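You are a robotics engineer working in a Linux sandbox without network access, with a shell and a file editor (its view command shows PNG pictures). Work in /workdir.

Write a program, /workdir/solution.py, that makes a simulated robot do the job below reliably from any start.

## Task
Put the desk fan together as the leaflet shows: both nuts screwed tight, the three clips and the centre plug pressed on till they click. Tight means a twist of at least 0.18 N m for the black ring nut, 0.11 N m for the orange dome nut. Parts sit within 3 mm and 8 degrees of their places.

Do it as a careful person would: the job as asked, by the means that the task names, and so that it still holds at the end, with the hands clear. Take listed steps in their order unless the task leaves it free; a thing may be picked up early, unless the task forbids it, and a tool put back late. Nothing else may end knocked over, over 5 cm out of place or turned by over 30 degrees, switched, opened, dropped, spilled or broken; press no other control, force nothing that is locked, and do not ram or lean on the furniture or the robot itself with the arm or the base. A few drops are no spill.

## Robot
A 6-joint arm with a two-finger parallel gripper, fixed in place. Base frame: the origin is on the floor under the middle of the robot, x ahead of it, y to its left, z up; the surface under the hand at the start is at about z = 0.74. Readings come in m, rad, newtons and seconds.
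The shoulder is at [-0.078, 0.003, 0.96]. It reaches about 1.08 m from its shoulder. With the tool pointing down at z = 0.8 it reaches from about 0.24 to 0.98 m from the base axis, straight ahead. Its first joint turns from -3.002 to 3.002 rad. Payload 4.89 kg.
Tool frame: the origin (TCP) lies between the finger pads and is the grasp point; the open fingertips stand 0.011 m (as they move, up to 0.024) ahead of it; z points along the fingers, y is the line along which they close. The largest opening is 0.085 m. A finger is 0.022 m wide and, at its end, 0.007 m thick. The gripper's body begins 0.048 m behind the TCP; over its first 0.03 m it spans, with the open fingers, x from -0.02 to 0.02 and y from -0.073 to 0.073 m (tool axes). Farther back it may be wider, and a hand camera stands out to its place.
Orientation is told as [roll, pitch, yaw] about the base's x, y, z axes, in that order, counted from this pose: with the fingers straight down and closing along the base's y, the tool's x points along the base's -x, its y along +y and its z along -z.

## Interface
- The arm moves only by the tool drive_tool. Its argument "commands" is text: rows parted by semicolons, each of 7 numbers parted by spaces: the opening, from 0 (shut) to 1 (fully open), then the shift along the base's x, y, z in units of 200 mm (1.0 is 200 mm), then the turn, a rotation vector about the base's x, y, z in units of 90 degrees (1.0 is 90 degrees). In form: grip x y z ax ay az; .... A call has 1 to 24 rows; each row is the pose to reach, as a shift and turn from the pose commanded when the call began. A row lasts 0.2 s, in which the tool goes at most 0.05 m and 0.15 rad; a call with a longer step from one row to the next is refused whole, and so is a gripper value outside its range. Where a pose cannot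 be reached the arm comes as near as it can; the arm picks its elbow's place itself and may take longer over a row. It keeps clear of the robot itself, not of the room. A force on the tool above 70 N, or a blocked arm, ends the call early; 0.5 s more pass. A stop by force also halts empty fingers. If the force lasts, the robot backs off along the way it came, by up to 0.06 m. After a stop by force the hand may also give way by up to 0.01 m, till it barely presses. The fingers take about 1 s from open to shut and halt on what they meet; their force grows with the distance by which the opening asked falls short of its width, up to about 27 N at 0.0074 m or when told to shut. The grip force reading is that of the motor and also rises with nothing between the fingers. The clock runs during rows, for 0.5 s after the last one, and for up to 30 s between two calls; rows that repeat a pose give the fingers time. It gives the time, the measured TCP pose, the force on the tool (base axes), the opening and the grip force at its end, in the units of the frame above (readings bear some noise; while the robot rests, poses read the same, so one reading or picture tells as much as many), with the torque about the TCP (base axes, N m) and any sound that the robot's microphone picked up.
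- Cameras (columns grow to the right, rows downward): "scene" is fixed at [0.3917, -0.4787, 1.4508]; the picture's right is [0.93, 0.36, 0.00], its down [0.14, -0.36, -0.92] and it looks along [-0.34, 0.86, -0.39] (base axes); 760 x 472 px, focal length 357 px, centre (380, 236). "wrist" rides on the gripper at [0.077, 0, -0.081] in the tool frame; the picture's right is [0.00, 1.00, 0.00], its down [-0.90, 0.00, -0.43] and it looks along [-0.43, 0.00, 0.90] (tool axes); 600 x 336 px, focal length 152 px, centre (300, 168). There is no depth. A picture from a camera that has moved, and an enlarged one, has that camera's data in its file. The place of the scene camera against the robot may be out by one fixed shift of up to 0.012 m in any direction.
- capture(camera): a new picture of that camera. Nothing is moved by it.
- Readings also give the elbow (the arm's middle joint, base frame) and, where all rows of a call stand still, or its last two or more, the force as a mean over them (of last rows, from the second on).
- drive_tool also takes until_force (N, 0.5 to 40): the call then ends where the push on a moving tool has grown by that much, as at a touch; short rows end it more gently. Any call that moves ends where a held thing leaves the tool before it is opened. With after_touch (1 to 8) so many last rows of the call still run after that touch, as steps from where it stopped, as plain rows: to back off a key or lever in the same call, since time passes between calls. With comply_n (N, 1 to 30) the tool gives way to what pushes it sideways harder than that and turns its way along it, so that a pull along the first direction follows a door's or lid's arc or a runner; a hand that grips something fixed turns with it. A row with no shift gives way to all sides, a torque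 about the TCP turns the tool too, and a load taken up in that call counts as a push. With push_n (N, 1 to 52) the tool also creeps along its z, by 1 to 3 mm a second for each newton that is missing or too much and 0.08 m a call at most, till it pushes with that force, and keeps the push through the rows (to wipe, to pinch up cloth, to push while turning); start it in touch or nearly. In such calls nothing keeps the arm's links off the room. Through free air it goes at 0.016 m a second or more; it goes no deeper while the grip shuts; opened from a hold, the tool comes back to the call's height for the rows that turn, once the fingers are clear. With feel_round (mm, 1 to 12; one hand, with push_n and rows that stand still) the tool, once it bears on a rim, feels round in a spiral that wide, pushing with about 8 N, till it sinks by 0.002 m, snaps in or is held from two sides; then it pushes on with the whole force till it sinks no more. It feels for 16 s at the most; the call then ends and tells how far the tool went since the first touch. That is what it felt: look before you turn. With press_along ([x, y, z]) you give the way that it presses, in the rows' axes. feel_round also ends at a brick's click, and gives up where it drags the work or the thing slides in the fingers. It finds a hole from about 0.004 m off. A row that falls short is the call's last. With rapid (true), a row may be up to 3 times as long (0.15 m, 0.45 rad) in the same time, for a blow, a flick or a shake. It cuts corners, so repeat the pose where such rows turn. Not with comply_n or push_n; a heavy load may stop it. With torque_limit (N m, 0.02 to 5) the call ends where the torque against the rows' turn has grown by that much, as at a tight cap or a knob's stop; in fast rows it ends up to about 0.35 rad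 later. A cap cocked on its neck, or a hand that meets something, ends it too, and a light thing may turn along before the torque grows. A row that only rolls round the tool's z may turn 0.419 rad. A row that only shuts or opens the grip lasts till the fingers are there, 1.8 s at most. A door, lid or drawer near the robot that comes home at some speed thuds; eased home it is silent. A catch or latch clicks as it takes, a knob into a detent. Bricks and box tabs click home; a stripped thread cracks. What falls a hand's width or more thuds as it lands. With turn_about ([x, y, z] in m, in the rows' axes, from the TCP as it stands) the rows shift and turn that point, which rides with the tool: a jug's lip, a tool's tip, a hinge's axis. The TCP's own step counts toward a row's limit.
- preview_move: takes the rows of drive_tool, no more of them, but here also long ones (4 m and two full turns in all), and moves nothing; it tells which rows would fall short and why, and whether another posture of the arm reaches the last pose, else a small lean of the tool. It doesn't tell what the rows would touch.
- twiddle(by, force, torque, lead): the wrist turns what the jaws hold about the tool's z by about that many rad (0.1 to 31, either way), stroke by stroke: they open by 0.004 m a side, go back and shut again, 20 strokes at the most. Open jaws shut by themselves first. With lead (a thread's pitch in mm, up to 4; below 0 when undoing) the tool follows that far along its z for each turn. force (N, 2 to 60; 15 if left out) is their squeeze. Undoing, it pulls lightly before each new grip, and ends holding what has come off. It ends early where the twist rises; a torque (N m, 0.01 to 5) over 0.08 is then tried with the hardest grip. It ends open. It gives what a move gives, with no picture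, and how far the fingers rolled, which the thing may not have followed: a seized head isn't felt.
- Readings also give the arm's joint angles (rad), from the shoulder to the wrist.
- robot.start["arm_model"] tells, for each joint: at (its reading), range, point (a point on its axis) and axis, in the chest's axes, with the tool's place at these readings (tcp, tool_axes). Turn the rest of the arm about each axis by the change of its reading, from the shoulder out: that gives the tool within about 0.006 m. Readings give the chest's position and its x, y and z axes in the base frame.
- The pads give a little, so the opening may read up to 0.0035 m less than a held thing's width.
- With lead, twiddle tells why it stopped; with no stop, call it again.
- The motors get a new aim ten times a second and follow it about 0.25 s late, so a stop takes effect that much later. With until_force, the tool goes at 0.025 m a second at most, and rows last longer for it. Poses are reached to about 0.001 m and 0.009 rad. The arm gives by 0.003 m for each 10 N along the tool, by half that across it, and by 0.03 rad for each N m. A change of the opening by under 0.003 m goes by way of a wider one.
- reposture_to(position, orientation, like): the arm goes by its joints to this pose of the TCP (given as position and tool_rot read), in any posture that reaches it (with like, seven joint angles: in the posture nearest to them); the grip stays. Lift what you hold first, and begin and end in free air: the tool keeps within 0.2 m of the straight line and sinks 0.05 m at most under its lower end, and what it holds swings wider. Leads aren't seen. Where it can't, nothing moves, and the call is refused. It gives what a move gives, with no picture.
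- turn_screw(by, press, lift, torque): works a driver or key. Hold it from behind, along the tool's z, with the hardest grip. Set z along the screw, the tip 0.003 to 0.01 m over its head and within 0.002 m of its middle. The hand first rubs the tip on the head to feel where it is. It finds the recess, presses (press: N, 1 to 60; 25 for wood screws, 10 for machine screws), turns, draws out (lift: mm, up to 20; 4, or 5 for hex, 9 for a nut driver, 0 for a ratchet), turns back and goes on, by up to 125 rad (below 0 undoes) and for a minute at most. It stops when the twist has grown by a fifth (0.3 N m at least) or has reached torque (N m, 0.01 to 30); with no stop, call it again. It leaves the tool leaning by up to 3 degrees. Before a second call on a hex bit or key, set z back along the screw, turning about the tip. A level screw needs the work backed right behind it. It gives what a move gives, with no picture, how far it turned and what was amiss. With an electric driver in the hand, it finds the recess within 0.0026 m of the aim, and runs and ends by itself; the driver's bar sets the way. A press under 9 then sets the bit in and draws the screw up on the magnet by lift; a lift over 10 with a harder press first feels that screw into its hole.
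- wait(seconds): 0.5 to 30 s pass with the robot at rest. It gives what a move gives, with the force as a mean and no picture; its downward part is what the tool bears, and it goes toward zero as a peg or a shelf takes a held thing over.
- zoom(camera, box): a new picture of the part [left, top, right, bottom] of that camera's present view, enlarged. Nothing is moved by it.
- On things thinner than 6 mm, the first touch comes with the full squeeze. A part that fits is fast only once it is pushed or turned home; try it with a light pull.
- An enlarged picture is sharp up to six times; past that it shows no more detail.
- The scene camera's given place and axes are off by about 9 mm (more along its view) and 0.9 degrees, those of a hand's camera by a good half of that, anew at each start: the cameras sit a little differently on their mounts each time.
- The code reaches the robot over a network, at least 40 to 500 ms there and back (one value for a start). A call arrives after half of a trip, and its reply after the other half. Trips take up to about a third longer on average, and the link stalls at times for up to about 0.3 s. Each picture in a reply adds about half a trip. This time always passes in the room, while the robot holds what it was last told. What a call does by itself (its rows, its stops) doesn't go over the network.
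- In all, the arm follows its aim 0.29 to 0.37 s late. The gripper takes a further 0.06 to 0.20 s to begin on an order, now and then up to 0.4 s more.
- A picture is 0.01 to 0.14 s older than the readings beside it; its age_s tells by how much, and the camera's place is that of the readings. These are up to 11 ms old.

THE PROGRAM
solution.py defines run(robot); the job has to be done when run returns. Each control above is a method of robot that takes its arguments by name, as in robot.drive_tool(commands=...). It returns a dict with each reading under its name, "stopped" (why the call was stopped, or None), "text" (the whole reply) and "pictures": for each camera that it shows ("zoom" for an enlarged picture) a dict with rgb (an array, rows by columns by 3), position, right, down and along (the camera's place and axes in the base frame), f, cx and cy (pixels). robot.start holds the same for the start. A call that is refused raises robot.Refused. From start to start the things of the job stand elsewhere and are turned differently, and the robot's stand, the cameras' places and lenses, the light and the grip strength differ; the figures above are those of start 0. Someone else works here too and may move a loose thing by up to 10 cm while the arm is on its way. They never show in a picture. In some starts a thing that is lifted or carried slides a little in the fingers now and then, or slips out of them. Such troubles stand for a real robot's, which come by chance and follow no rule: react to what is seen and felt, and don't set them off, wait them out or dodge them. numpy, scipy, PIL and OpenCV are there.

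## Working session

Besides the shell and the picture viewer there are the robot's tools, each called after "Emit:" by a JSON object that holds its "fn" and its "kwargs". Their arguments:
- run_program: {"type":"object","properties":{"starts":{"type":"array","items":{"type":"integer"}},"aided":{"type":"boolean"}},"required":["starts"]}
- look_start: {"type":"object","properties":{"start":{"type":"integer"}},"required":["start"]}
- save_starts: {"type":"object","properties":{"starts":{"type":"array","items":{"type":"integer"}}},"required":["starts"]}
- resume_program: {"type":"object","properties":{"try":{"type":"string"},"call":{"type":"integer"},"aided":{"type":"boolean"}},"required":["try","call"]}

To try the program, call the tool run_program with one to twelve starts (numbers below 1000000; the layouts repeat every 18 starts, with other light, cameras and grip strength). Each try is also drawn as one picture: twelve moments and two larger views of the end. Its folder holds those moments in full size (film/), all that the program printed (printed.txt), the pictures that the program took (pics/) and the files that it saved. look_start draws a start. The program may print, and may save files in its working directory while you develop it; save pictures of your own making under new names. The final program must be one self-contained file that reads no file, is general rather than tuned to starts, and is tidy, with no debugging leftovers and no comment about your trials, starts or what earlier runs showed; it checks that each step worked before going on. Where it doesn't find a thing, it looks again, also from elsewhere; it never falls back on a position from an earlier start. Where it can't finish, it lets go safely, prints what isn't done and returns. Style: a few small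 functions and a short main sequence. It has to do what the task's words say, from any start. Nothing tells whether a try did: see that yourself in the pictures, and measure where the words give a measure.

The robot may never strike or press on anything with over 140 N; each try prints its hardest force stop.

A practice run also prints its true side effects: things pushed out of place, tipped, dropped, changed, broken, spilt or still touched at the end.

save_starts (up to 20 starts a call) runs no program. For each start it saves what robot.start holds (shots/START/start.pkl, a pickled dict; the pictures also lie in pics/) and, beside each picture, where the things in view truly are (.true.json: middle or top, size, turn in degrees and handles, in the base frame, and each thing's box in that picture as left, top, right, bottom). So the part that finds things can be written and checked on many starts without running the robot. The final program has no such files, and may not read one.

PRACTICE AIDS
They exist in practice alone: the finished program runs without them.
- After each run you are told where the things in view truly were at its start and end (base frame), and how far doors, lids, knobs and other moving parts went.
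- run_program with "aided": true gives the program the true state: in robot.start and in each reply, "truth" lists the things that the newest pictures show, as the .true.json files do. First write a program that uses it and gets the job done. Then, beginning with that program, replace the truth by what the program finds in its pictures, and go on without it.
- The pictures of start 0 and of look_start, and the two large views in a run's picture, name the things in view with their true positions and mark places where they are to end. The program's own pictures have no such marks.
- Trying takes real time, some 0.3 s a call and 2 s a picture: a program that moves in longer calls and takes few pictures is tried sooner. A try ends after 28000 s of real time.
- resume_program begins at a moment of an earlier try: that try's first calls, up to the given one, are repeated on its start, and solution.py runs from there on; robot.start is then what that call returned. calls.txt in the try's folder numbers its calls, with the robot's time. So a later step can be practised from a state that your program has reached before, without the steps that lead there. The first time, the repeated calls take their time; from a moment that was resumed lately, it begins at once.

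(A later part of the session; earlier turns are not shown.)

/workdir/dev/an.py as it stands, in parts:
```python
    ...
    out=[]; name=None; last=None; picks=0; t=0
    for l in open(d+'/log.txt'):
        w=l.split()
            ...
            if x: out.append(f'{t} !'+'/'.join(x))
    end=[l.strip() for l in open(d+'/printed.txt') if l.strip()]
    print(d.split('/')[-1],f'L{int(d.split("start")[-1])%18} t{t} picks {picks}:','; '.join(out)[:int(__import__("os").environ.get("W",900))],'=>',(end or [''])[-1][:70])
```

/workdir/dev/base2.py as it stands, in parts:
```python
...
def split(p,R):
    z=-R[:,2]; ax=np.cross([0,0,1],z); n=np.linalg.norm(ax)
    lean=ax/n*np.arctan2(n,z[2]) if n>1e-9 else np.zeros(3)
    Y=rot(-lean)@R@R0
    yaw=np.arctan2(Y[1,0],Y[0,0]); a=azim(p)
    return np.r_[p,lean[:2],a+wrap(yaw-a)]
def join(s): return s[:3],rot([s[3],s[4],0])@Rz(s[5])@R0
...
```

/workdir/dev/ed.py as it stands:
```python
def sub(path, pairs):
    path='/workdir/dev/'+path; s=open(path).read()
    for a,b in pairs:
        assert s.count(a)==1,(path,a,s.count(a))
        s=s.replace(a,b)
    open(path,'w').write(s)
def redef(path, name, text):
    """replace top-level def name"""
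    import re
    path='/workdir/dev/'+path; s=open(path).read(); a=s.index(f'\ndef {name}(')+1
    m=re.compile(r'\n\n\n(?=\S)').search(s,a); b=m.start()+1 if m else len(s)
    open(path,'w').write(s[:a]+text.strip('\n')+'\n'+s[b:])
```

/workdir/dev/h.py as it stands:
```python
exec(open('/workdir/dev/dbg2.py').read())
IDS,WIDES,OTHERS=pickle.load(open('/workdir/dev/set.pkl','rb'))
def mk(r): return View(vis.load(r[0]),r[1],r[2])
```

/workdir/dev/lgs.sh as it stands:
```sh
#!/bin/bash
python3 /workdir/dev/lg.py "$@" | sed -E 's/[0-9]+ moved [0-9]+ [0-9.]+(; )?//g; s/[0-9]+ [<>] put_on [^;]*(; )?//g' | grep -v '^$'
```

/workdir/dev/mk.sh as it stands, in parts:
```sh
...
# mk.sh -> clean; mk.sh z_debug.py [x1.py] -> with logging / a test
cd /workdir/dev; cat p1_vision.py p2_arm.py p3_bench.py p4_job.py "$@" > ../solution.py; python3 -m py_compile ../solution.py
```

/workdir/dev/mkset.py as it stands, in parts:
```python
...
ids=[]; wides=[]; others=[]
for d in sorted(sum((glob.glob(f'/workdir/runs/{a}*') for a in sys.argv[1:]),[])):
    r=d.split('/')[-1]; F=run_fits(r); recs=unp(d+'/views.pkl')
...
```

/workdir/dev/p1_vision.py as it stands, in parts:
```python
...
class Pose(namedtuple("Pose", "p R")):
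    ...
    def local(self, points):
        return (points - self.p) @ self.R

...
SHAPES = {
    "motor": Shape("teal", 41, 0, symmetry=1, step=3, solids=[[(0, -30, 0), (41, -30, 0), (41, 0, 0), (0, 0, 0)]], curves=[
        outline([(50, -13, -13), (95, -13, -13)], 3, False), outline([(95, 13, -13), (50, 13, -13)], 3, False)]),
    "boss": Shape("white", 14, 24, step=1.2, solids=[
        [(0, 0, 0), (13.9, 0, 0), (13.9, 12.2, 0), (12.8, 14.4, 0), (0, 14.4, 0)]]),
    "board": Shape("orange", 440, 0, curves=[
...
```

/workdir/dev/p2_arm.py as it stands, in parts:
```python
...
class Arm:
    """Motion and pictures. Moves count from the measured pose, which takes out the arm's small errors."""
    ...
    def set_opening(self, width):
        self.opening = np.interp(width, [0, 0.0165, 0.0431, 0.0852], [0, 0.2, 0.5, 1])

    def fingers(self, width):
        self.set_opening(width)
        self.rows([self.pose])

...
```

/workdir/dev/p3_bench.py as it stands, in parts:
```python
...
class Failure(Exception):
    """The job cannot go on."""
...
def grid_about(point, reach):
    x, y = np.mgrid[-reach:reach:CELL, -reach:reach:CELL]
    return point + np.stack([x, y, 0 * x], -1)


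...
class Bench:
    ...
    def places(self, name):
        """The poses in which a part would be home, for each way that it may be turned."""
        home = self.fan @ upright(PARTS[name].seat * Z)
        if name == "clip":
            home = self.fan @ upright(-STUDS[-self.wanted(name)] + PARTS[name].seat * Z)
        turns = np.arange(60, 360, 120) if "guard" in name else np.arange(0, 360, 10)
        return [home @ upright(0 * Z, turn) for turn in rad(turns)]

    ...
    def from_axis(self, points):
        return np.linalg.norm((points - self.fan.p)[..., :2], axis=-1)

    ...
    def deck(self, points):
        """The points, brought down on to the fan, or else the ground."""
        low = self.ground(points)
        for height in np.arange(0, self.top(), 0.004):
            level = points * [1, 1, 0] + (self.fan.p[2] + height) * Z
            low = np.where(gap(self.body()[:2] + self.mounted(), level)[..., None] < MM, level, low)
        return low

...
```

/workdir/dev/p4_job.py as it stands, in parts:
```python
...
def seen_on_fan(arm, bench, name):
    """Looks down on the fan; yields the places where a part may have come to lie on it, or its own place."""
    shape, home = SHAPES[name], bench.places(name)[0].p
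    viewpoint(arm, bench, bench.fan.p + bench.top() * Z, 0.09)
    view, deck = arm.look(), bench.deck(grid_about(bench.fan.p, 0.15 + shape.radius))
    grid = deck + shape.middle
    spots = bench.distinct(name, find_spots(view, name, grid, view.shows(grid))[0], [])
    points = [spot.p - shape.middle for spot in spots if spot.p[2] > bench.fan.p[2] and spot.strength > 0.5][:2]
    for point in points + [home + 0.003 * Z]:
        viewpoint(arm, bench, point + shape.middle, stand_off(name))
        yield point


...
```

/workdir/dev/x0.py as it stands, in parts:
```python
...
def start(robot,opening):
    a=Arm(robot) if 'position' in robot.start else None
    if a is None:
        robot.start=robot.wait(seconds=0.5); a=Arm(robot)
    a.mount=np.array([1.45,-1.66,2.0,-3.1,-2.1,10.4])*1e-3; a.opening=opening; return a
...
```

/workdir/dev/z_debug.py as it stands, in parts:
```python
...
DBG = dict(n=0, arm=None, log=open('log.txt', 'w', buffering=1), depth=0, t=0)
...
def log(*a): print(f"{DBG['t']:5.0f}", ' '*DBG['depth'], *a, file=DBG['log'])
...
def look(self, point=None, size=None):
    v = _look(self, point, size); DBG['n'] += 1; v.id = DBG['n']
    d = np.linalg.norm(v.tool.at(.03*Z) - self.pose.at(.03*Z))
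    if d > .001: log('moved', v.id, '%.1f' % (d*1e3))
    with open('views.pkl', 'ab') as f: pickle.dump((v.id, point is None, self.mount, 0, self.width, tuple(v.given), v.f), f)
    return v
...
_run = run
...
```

View /tmp/m.png

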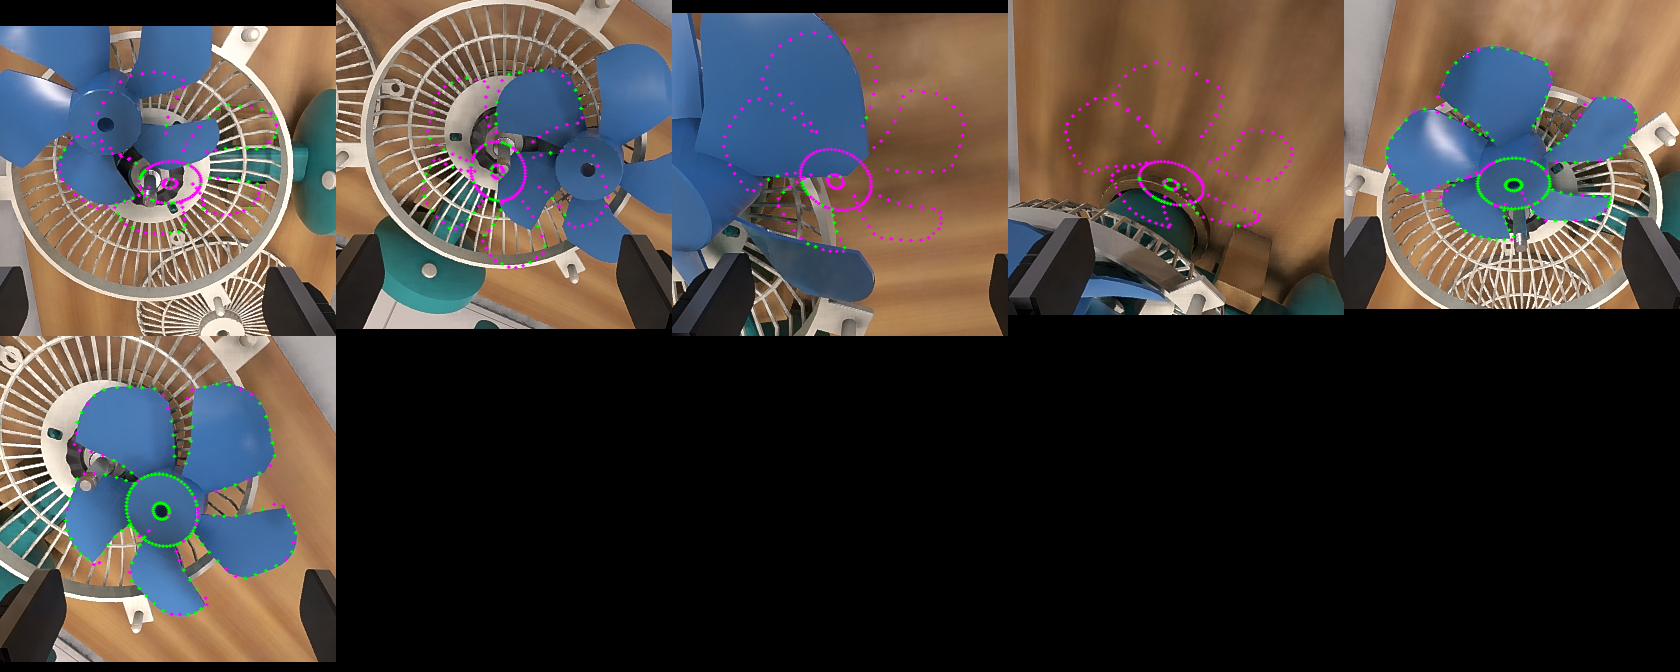

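```bash
cd /workdir; python3 - <<'E'
exec(open('/workdir/dev/ed.py').read())
sub('p4_job.py',[("""    view, deck = arm.look(), bench.deck(grid_about(bench.fan.p, 0.15 + shape.radius))
    grid = deck + shape.middle
""","""    view, grid = arm.look(), grid_about(bench.fan.p + 0.035 * bool(bench.built) * Z, 0.15 + shape.radius)
    grid = (grid if shape.symmetry else bench.deck(grid)) + shape.middle
""")])
E
cat > dev/xdrop.py <<'E'
RNG = None
_rows = Arm.rows
def rows(self, poses, **o):
    d = DBG.get('drop')
    if d is not None and self.held and len(poses) > 3 and not o:
        ks = [k for k, p in enumerate(poses) if DBG['bench'].from_axis((p @ self.grip).p) < d + DBG['extra']]
        if ks:
            DBG['drop'] = None; k = ks[0]; log('DROP', self.held, 'at', (DBG['bench'].fan.local((poses[k] @ self.grip).p) * 1e3).round())
            _rows(self, poses[:k + 1]); self.set_opening(self.width + 0.014)
            _rows(self, [poses[min(k + 1, len(poses) - 1)]] * 2); self.fingers(0); self.stopped = 'left'; return
    _rows(self, poses, **o)
Arm.rows = rows
_insert = insert
def insert(arm, bench):
    key = arm.held, len(bench.built)
    if key not in DBG and RNG.random() < CHANCE.get(arm.held, .3):
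        DBG['drop'] = RNG.uniform(0.03, 0.13 + SHAPES[arm.held].radius); DBG['extra'] = 0.07 * (arm.held == 'clip')
    DBG[key] = 1
    try: return _insert(arm, bench)
    finally: DBG['drop'] = None
_mount = mount
def mount(arm, bench, name):
    t0 = DBG['t']; DBG['limit'] = t0 + 420
    try: _mount(arm, bench, name)
    except Failure as e:
        log('FAILED', name, e)
        if name not in ('clip', 'plug', 'dome nut', 'ring nut') or arm.held: raise
        bench.built.append((name, bench.places(name)[0]))
_travel = travel
def travel(arm, bench, goal):
    if DBG['t'] > DBG.get('limit', 1e9) and not arm.held: DBG['limit'] = 1e9; raise Failure('time')
    _travel(arm, bench, goal)
CHANCE = {'back guard': .4, 'ring nut': .5, 'rotor': .6, 'dome nut': .5, 'front guard': .7, 'clip': .25, 'plug': .6}
def test(robot):
    global RNG
    RNG = np.random.default_rng(int(robot.start['pictures']['wrist']['rgb'].sum()))
    _run(robot)
E
cat > dev/an2.py <<'E'
#!/usr/bin/env python3
# an2.py RUNPREFIX -> what followed each drop
import sys,re,glob
for d in sorted(sum((glob.glob(f'/workdir/runs/{a}*') for a in sys.argv[1:]),[])):
    out=[]; on=False; t=0
    for l in open(d+'/log.txt'):
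        w=l.split()
        if not w or not w[0].isdigit():
            if 'Error' in l or 'Refused' in l: out.append(l.strip()[:80])
            continue
        t=int(w[0]); l=' '.join(w[1:])
        if l.startswith('DROP') or 'left the tool' in l and not on: on=True; t0=t; out.append(f'\n  {t} '+(l.replace('. ',' ') if l[0]=='D' else 'real drop'))
        elif l.startswith('FAILED'): out.append(f'{t} '+l); on=False
        elif on:
            m=re.match(r'< locate \(p\[(.*?)\] tilt\[(.*?)\]',l)
            if m: out.append('@%d z%d t%d'%(t,float(m.group(1).split()[2]),sum(float(x)**2 for x in m.group(2).split())**.5))
            elif re.match(r'< (pick|insert|screw|confirm|set_down) False',l): out.append(w[2]+'!')
            elif re.match(r'> (survey|set_down|seen_on_fan)',l): out.append(w[2][:6])
            elif l.startswith('< confirm True'): out.append(f'OK({t-t0})'); on=False
    end=[l.strip() for l in open(d+'/printed.txt') if l.strip()]
    print(d.split('/')[-1],f'L{int(d.split("start")[-1])%18} t{t}',(end or [''])[-1][:60],' '.join(out))
E
dev/mk.sh z_debug.py xdrop.py
```

```text
(no output)
```

Emit:
{"fn": "run_program", "kwargs": {"starts": [0,3,5,7,9,11,12,13,14,16,17,2]}}

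```text
start 0: the program ran to its end; ended at 200 s after 94 calls; force stops 0; side effects: none; picture: runs/021_start0/film.png
truly, at the start (base frame, m): back guard middle [0.038, 0.662, 0.779], turned 20.0 degrees; blue rotor middle [-0.176, 0.542, 0.765], turned -165.0 degrees; front guard middle [0.475, 0.646, 0.774], turned 91.0 degrees; black ring nut middle [0.167, 0.483, 0.759], turned -120.0 degrees; orange dome nut middle [0.497, 0.417, 0.748], turned 96.0 degrees; teal stud clip middle [0.632, 0.492, 0.76], turned -63.0 degrees; teal centre plug middle [0.52, 0.493, 0.763], turned -108.0 degrees
truly, at the end (base frame, m): back guard middle [0.094, 0.636, 0.779], turned 16.0 degrees; blue rotor middle [-0.176, 0.542, 0.765], turned -165.0 degrees; front guard middle [0.475, 0.646, 0.774], turned 91.0 degrees; black ring nut middle [0.041, 0.521, 0.759], turned -88.0 degrees; orange dome nut middle [0.497, 0.417, 0.748], turned 96.0 degrees; teal stud clip middle [0.637, 0.654, 0.76], turned -120.0 degrees; teal stud clip middle [0.34, 0.399, 0.748], turned 98.0 degrees; teal stud clip middle [0.632, 0.492, 0.76], turned -63.0 degrees; teal centre plug middle [0.52, 0.493, 0.763], turned -108.0 degrees; fan body middle [0.25, 0.635, 0.812], turned 0.0 degrees; fan kit board middle [0.25, 0.62, 0.772], turned 0.0 degrees; fan leaflet middle [0.25, 0.897, 0.873], turned 0.0 degrees; yellow t-shirt middle [0.715, 0.907, 0.774]
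Stopped: a place is out of the arm's reach. Not done: back guard, ring nut, rotor, dome nut, front guard, clip, clip, clip, plug.

start 3: the program ran to its end; ended at 180 s after 88 calls; force stops 0; side effects: none; picture: runs/021_start3/film.png
truly, at the start (base frame, m): back guard middle [0.53, 0.476, 0.779], turned -25.0 degrees; blue rotor middle [0.28, 0.415, 0.759], turned -50.0 degrees; front guard middle [0.863, 0.157, 0.774], turned 140.0 degrees; black ring nut middle [0.518, 0.163, 0.747], turned 51.0 degrees; orange dome nut middle [0.822, -0.055, 0.76], turned 123.0 degrees; teal stud clip middle [0.629, 0.122, 0.76], turned -49.0 degrees; teal stud clip middle [0.785, -0.023, 0.76], turned 64.0 degrees; teal stud clip middle [0.709, 0.182, 0.76], turned -106.0 degrees; teal centre plug middle [0.694, -0.016, 0.751], turned 108.0 degrees; fan body middle [0.661, 0.308, 0.812], turned -45.0 degrees; fan kit board middle [0.651, 0.297, 0.772], turned -45.0 degrees
truly, at the end (base frame, m): back guard middle [0.568, 0.382, 0.779], turned -13.0 degrees; blue rotor middle [0.28, 0.415, 0.759], turned -50.0 degrees; front guard middle [0.814, 0.215, 0.774], turned 140.0 degrees; black ring nut middle [0.518, 0.163, 0.747], turned 51.0 degrees; orange dome nut middle [0.822, -0.055, 0.76], turned 123.0 degrees; teal stud clip middle [0.629, 0.122, 0.76], turned -49.0 degrees; teal stud clip middle [0.785, -0.023, 0.76], turned 64.0 degrees; teal stud clip middle [0.706, 0.099, 0.76], turned -109.0 degrees; teal centre plug middle [0.694, -0.016, 0.751], turned 108.0 degrees; fan body middle [0.661, 0.308, 0.812], turned -45.0 degrees; fan kit board middle [0.651, 0.297, 0.772], turned -45.0 degrees; fan leaflet middle [0.846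, 0.493, 0.873], turned -45.0 degrees; yellow t-shirt middle [1.183, 0.172, 0.774]
Stopped: a place is out of the arm's reach. Not done: back guard, ring nut, rotor, dome nut, front guard, clip, clip, clip, plug.

start 5: the program ran to its end; ended at 1327 s after 588 calls; force stops 0; side effects: none; picture: runs/021_start5/film.png
truly, at the start (base frame, m): back guard middle [0.544, 0.53, 0.779], turned -62.0 degrees; blue rotor middle [0.296, 0.449, 0.757], turned 143.0 degrees; front guard middle [0.814, 0.252, 0.774], turned 57.0 degrees; black ring nut middle [0.398, 0.66, 0.759], turned -60.0 degrees; orange dome nut middle [0.83, -0.011, 0.76], turned 178.0 degrees; teal stud clip middle [0.528, 0.33, 0.76], turned -86.0 degrees; teal centre plug middle [0.638, 0.123, 0.751], turned 107.0 degrees
truly, at the end (base frame, m): back guard middle [0.62, 0.335, 0.841], turned -45.0 degrees; blue rotor middle [0.622, 0.343, 0.851], turned 88.0 degrees; front guard middle [0.634, 0.338, 0.876], turned 75.0 degrees; black ring nut middle [0.626, 0.341, 0.824], turned -95.0 degrees; orange dome nut middle [0.641, 0.284, 0.827], turned -153.0 degrees; teal stud clip middle [0.558, 0.273, 0.866], turned -58.0 degrees; teal stud clip middle [0.601, 0.434, 0.866], turned 6.0 degrees; teal stud clip middle [0.719, 0.316, 0.866], turned 118.0 degrees; teal centre plug middle [0.626, 0.341, 0.899], turned 91.0 degrees; fan body middle [0.661, 0.377, 0.812], turned -45.0 degrees; fan kit board middle [0.651, 0.368, 0.772], turned -45.0 degrees; fan leaflet middle [0.843, 0.57, 0.873], turned -44.0 degrees
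The fan is put together.

start 7: the program ran to its end; ended at 1617 s after 785 calls; force stops 0; side effects: none; picture: runs/021_start7/film.png
truly, at the start (base frame, m): back guard middle [0.138, 0.612, 0.779], turned 20.0 degrees; blue rotor middle [-0.083, 0.541, 0.765], turned 162.0 degrees; front guard middle [0.563, 0.612, 0.774], turned -15.0 degrees; black ring nut middle [0.183, 0.366, 0.747], turned 45.0 degrees; orange dome nut middle [0.408, 0.44, 0.76], turned 131.0 degrees; teal stud clip middle [0.526, 0.392, 0.748], turned 130.0 degrees; teal centre plug middle [0.449, 0.374, 0.751], turned 116.0 degrees; fan body middle [0.35, 0.585, 0.812], turned 0.0 degrees
truly, at the end (base frame, m): back guard middle [0.352, 0.528, 0.841], turned 1.0 degrees; blue rotor middle [0.348, 0.535, 0.851], turned 118.0 degrees; front guard middle [0.352, 0.529, 0.876], turned 1.0 degrees; black ring nut middle [0.351, 0.536, 0.824], turned 57.0 degrees; teal stud clip middle [0.267, 0.583, 0.866], turned -47.0 degrees; teal stud clip middle [0.434, 0.587, 0.866], turned -124.0 degrees; teal stud clip middle [0.354, 0.44, 0.866], turned -125.0 degrees; teal centre plug middle [0.352, 0.539, 0.909], turned -76.0 degrees; fan body middle [0.351, 0.586, 0.812], turned 1.0 degrees; fan kit board middle [0.35, 0.57, 0.772], turned 0.0 degrees; fan leaflet middle [0.35, 0.847, 0.873], turned 0.0 degrees
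The fan is put together.

start 9: the program ran to its end; ended at 1206 s after 502 calls; force stops 0; side effects: none; picture: runs/021_start9/film.png
truly, at the start (base frame, m): back guard middle [0.238, 0.612, 0.779], turned 20.0 degrees; blue rotor middle [0.023, 0.426, 0.765], turned 12.0 degrees; front guard middle [0.69, 0.598, 0.774], turned 102.0 degrees; black ring nut middle [0.245, 0.44, 0.759], turned 43.0 degrees; orange dome nut middle [0.531, 0.705, 0.76], turned -166.0 degrees; teal stud clip middle [0.861, 0.583, 0.76], turned 168.0 degrees; teal stud clip middle [0.465, 0.443, 0.76], turned 106.0 degrees; teal stud clip middle [0.53, 0.517, 0.76], turned 152.0 degrees; teal centre plug middle [0.623, 0.416, 0.763], turned 141.0 degrees; fan body middle [0.45, 0.585, 0.812], turned 0.0 degrees; fan kit board middle [0.45, 0.57, 0.772], turned 0.0 degrees
truly, at the end (base frame, m): back guard middle [0.451, 0.527, 0.841], turned 0.0 degrees; blue rotor middle [0.453, 0.539, 0.851], turned -18.0 degrees; front guard middle [0.575, 0.536, 0.824], turned 117.0 degrees; orange dome nut middle [0.487, 0.644, 0.76], turned 138.0 degrees; teal stud clip middle [0.861, 0.583, 0.76], turned 168.0 degrees; teal stud clip middle [0.512, 0.351, 0.748], turned 100.0 degrees; teal stud clip middle [0.571, 0.322, 0.748], turned 151.0 degrees; teal centre plug middle [0.623, 0.416, 0.763], turned 141.0 degrees; yellow t-shirt middle [0.915, 0.857, 0.774]; fan body middle [0.45, 0.586, 0.812], turned 0.0 degrees; fan kit board middle [0.45, 0.57, 0.772], turned 0.0 degrees; fan leaflet middle [0.45, 0.847, 0.873], turned 0.0 degrees
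Stopped: the front guard was not found. Not done: front guard, clip, clip, clip, plug.

start 11: the program ran to its end; ended at 1018 s after 411 calls; force stops 0; side effects: none; picture: runs/021_start11/film.png
truly, at the start (base frame, m): back guard middle [0.088, 0.612, 0.779], turned 20.0 degrees; blue rotor middle [-0.054, 0.494, 0.765], turned 0.0 degrees; front guard middle [0.486, 0.598, 0.774], turned -103.0 degrees; black ring nut middle [0.308, 0.423, 0.759], turned -51.0 degrees; orange dome nut middle [0.418, 0.373, 0.748], turned -103.0 degrees; teal centre plug middle [0.733, 0.452, 0.763], turned 8.0 degrees; fan body middle [0.3, 0.585, 0.812], turned 0.0 degrees; fan kit board middle [0.3, 0.57, 0.772], turned 0.0 degrees; fan leaflet middle [0.3, 0.847, 0.873], turned 0.0 degrees
truly, at the end (base frame, m): back guard middle [0.3, 0.527, 0.841], turned -1.0 degrees; blue rotor middle [0.304, 0.538, 0.851], turned -41.0 degrees; front guard middle [0.572, 0.558, 0.774], turned -79.0 degrees; black ring nut middle [0.301, 0.535, 0.824], turned -100.0 degrees; orange dome nut middle [0.301, 0.535, 0.873], turned -76.0 degrees; teal stud clip middle [0.469, 0.461, 0.76], turned 105.0 degrees; teal stud clip middle [0.674, 0.435, 0.76], turned -86.0 degrees; teal centre plug middle [0.733, 0.452, 0.763], turned 8.0 degrees; fan body middle [0.301, 0.585, 0.812], turned -1.0 degrees; fan kit board middle [0.3, 0.57, 0.772], turned 0.0 degrees; yellow t-shirt middle [0.765, 0.857, 0.774]; fan leaflet middle [0.3, 0.847, 0.873], turned 0.0 degrees
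Stopped: time. Not done: front guard, clip, clip, clip, plug.

start 12: the program ran to its end; ended at 1087 s after 465 calls; force stops 0; side effects: none; picture: runs/021_start12/film.png
truly, at the start (base frame, m): back guard middle [0.238, 0.612, 0.779], turned 20.0 degrees; blue rotor middle [0.096, 0.494, 0.765], turned 0.0 degrees; front guard middle [0.706, 0.628, 0.774], turned 5.0 degrees; black ring nut middle [0.385, 0.43, 0.759], turned -80.0 degrees; orange dome nut middle [0.481, 0.713, 0.76], turned -157.0 degrees; teal stud clip middle [0.813, 0.356, 0.747], turned -4.0 degrees; teal stud clip middle [0.744, 0.365, 0.748], turned 14.0 degrees; teal stud clip middle [0.559, 0.427, 0.76], turned 144.0 degrees; teal centre plug middle [0.533, 0.376, 0.751], turned -150.0 degrees; fan body middle [0.45, 0.585, 0.812], turned 0.0 degrees; fan kit board middle [0.45, 0.57, 0.772], turned 0.0 degrees
truly, at the end (base frame, m): back guard middle [0.449, 0.524, 0.841], turned -1.0 degrees; blue rotor middle [0.451, 0.537, 0.851], turned -19.0 degrees; front guard middle [0.596, 0.547, 0.822], turned 47.0 degrees; black ring nut middle [0.449, 0.533, 0.824], turned -65.0 degrees; orange dome nut middle [0.449, 0.533, 0.873], turned 0.0 degrees; teal stud clip middle [0.813, 0.356, 0.747], turned -4.0 degrees; teal stud clip middle [0.744, 0.365, 0.748], turned 14.0 degrees; teal stud clip middle [0.559, 0.427, 0.76], turned 144.0 degrees; teal centre plug middle [0.533, 0.376, 0.751], turned -150.0 degrees
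Stopped: the front guard was not found. Not done: front guard, clip, clip, clip, plug.

start 13: the program ran to its end; ended at 1117 s after 554 calls; force stops 0; side effects: none; picture: runs/021_start13/film.png
truly, at the start (base frame, m): back guard middle [0.138, 0.612, 0.779], turned 20.0 degrees; blue rotor middle [0.183, 0.374, 0.757], turned 98.0 degrees; front guard middle [0.563, 0.612, 0.774], turned -15.0 degrees; black ring nut middle [-0.026, 0.394, 0.754], turned 92.0 degrees; orange dome nut middle [0.292, 0.39, 0.748], turned -29.0 degrees; teal stud clip middle [0.783, 0.443, 0.76], turned -33.0 degrees; teal stud clip middle [0.409, 0.423, 0.76], turned 159.0 degrees; teal stud clip middle [0.524, 0.366, 0.748], turned -115.0 degrees; teal centre plug middle [0.724, 0.573, 0.763], turned -26.0 degrees; fan body middle [0.35, 0.585, 0.812], turned 0.0 degrees; fan kit board middle [0.35, 0.57, 0.772], turned 0.0 degrees
truly, at the end (base frame, m): back guard middle [0.35, 0.527, 0.841], turned 0.0 degrees; blue rotor middle [0.346, 0.537, 0.851], turned 94.0 degrees; front guard middle [0.35, 0.527, 0.876], turned 0.0 degrees; black ring nut middle [0.35, 0.536, 0.824], turned 76.0 degrees; orange dome nut middle [0.31, 0.53, 0.825], turned 35.0 degrees; teal stud clip middle [0.266, 0.584, 0.866], turned -116.0 degrees; teal stud clip middle [0.433, 0.585, 0.866], turned -93.0 degrees; teal stud clip middle [0.35, 0.44, 0.866], turned -59.0 degrees; teal centre plug middle [0.35, 0.536, 0.899], turned -43.0 degrees; fan body middle [0.349, 0.586, 0.812], turned 1.0 degrees; fan kit board middle [0.35, 0.57, 0.772], turned 0.0 degrees; fan leaflet middle [0.35, 0.847, 0.873], turned 0.0 degrees
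The fan is put together.

start 14: the program ran to its end; ended at 34 s after 29 calls; force stops 0; side effects: none; picture: runs/021_start14/film.png
truly, at the start (base frame, m): back guard middle [0.657, 0.013, 0.779], turned 7.0 degrees; blue rotor middle [0.535, 0.243, 0.765], turned 45.0 degrees; front guard middle [0.662, -0.413, 0.774], turned -105.0 degrees; black ring nut middle [0.486, -0.318, 0.759], turned 146.0 degrees; orange dome nut middle [0.433, -0.46, 0.748], turned 149.0 degrees; teal centre plug middle [0.499, -0.59, 0.763], turned 16.0 degrees
truly, at the end (base frame, m): back guard middle [0.657, 0.013, 0.779], turned 7.0 degrees; blue rotor middle [0.535, 0.243, 0.765], turned 45.0 degrees; front guard middle [0.662, -0.413, 0.774], turned -105.0 degrees; black ring nut middle [0.486, -0.318, 0.759], turned 146.0 degrees; orange dome nut middle [0.433, -0.46, 0.748], turned 149.0 degrees; teal stud clip middle [0.546, -0.613, 0.76], turned -152.0 degrees; teal stud clip middle [0.619, -0.667, 0.748], turned -56.0 degrees; teal stud clip middle [0.674, -0.606, 0.76], turned -73.0 degrees; teal centre plug middle [0.499, -0.59, 0.763], turned 16.0 degrees
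Stopped: the fan's body was not found. Not done: back guard, ring nut, rotor, dome nut, front guard, clip, clip, clip, plug.

start 16: the program ran to its end; ended at 1008 s after 473 calls; force stops 0; side effects: none; picture: runs/021_start16/film.png
truly, at the start (base frame, m): back guard middle [0.138, 0.662, 0.779], turned 20.0 degrees; blue rotor middle [-0.082, 0.592, 0.765], turned 21.0 degrees; front guard middle [0.563, 0.662, 0.774], turned -15.0 degrees; black ring nut middle [0.214, 0.496, 0.759], turned 66.0 degrees; orange dome nut middle [0.765, 0.508, 0.76], turned -148.0 degrees; teal stud clip middle [0.598, 0.452, 0.748], turned -108.0 degrees; teal stud clip middle [0.418, 0.425, 0.748], turned 148.0 degrees; teal stud clip middle [0.747, 0.556, 0.76], turned -50.0 degrees; teal centre plug middle [0.66, 0.427, 0.751], turned 106.0 degrees; fan body middle [0.35, 0.635, 0.812], turned 0.0 degrees; fan kit board middle [0.35, 0.62, 0.772], turned 0.0 degrees
truly, at the end (base frame, m): back guard middle [0.352, 0.575, 0.841], turned 1.0 degrees; blue rotor middle [0.353, 0.588, 0.851], turned -17.0 degrees; front guard middle [0.493, 0.601, 0.823], turned 31.0 degrees; black ring nut middle [0.351, 0.584, 0.824], turned 49.0 degrees; orange dome nut middle [0.362, 0.527, 0.827], turned 89.0 degrees; teal stud clip middle [0.598, 0.452, 0.748], turned -108.0 degrees; teal stud clip middle [0.418, 0.425, 0.748], turned 148.0 degrees; teal stud clip middle [0.747, 0.556, 0.76], turned -50.0 degrees; teal centre plug middle [0.66, 0.427, 0.751], turned 106.0 degrees; fan body middle [0.35, 0.634, 0.812], turned 2.0 degrees; fan kit board middle [0.35, 0.62, 0.772], turned 0.0 degrees; fan leaflet middle [0.35, 0.897, 0.873], turned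 0.0 degrees
Stopped: the front guard was not found. Not done: front guard, clip, clip, clip, plug.

start 17: the program ran to its end; ended at 1605 s after 632 calls; force stops 0; side effects: none; picture: runs/021_start17/film.png
truly, at the start (base frame, m): back guard middle [0.138, 0.612, 0.779], turned 20.0 degrees; blue rotor middle [-0.062, 0.416, 0.765], turned -90.0 degrees; front guard middle [0.534, 0.604, 0.774], turned 94.0 degrees; black ring nut middle [-0.024, 0.532, 0.759], turned 13.0 degrees; orange dome nut middle [0.702, 0.641, 0.76], turned -46.0 degrees; teal stud clip middle [0.361, 0.434, 0.76], turned -122.0 degrees; teal stud clip middle [0.783, 0.505, 0.76], turned -175.0 degrees; teal stud clip middle [0.518, 0.382, 0.748], turned 22.0 degrees; teal centre plug middle [0.613, 0.396, 0.751], turned -56.0 degrees; fan body middle [0.35, 0.585, 0.812], turned 0.0 degrees; fan kit board middle [0.35, 0.57, 0.772], turned 0.0 degrees
truly, at the end (base frame, m): back guard middle [0.35, 0.527, 0.841], turned -2.0 degrees; blue rotor middle [0.352, 0.533, 0.851], turned -132.0 degrees; front guard middle [0.358, 0.54, 0.876], turned 118.0 degrees; black ring nut middle [0.35, 0.536, 0.824], turned -108.0 degrees; teal stud clip middle [0.347, 0.44, 0.866], turned -65.0 degrees; teal stud clip middle [0.268, 0.587, 0.866], turned 125.0 degrees; teal stud clip middle [0.435, 0.582, 0.866], turned -79.0 degrees; teal centre plug middle [0.351, 0.536, 0.899], turned -101.0 degrees; fan body middle [0.35, 0.586, 0.812], turned -1.0 degrees; fan kit board middle [0.35, 0.57, 0.772], turned 0.0 degrees; fan leaflet middle [0.35, 0.847, 0.873], turned 0.0 degrees
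The fan is put together.

start 2: the program ran to its end; ended at 764 s after 381 calls; force stops 0; side effects: none; picture: runs/021_start2/film.png
truly, at the start (base frame, m): back guard middle [0.188, 0.612, 0.779], turned 20.0 degrees; blue rotor middle [0.119, 0.378, 0.757], turned 159.0 degrees; front guard middle [0.568, 0.622, 0.774], turned -90.0 degrees; black ring nut middle [0.254, 0.368, 0.747], turned -22.0 degrees; orange dome nut middle [0.832, 0.482, 0.76], turned -91.0 degrees; teal stud clip middle [0.422, 0.427, 0.76], turned 61.0 degrees; teal stud clip middle [0.618, 0.369, 0.748], turned 46.0 degrees; teal stud clip middle [0.791, 0.422, 0.76], turned 147.0 degrees; teal centre plug middle [0.808, 0.59, 0.763], turned 78.0 degrees; fan body middle [0.4, 0.585, 0.812], turned 0.0 degrees; fan kit board middle [0.4, 0.57, 0.772], turned 0.0 degrees
truly, at the end (base frame, m): back guard middle [0.401, 0.524, 0.841], turned 0.0 degrees; blue rotor middle [0.398, 0.531, 0.851], turned 145.0 degrees; front guard middle [0.542, 0.563, 0.83], turned -99.0 degrees; black ring nut middle [0.401, 0.533, 0.824], turned -23.0 degrees; orange dome nut middle [0.401, 0.533, 0.873], turned 79.0 degrees; teal stud clip middle [0.461, 0.35, 0.748], turned 62.0 degrees; teal stud clip middle [0.618, 0.369, 0.748], turned 46.0 degrees; teal stud clip middle [0.791, 0.422, 0.76], turned 147.0 degrees; teal centre plug middle [0.808, 0.59, 0.763], turned 78.0 degrees; fan body middle [0.401, 0.583, 0.812], turned 0.0 degrees; fan kit board middle [0.4, 0.57, 0.772], turned 0.0 degrees; fan leaflet middle [0.4, 0.847, 0.873], turned 0.0 degrees
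Stopped: the front guard was not found. Not done: front guard, clip, clip, clip, plug.
```

```bash
cd /workdir; ls; ls dev; wc -l dev/p*.py
```

```text
__pycache__
dev
pics
runs
shots
solution.py
start0
an.py
an2.py
ba.py
base.py
base2.py
cal7.npy
dbg.py
dbg2.py
ed.py
geo1.py
geo2.py
geo3.py
geo4.py
geo5.py
geo6.py
geo7.py
h.py
layouts.pkl
lg.py
lg.sh
lgs.sh
mk.sh
mkset.py
mont.py
ov.py
p1_vision.py
p2_arm.py
p3_bench.py
p4_job.py
reg.py
set.pkl
sol_017.py
sol_018.py
t1.py
t2.py
t3.py
t4.py
vis.py
x0.py
x1.py
xdrop.py
z_debug.py
  354 dev/p1_vision.py
  131 dev/p2_arm.py
  268 dev/p3_bench.py
  638 dev/p4_job.py
 1391 total
```

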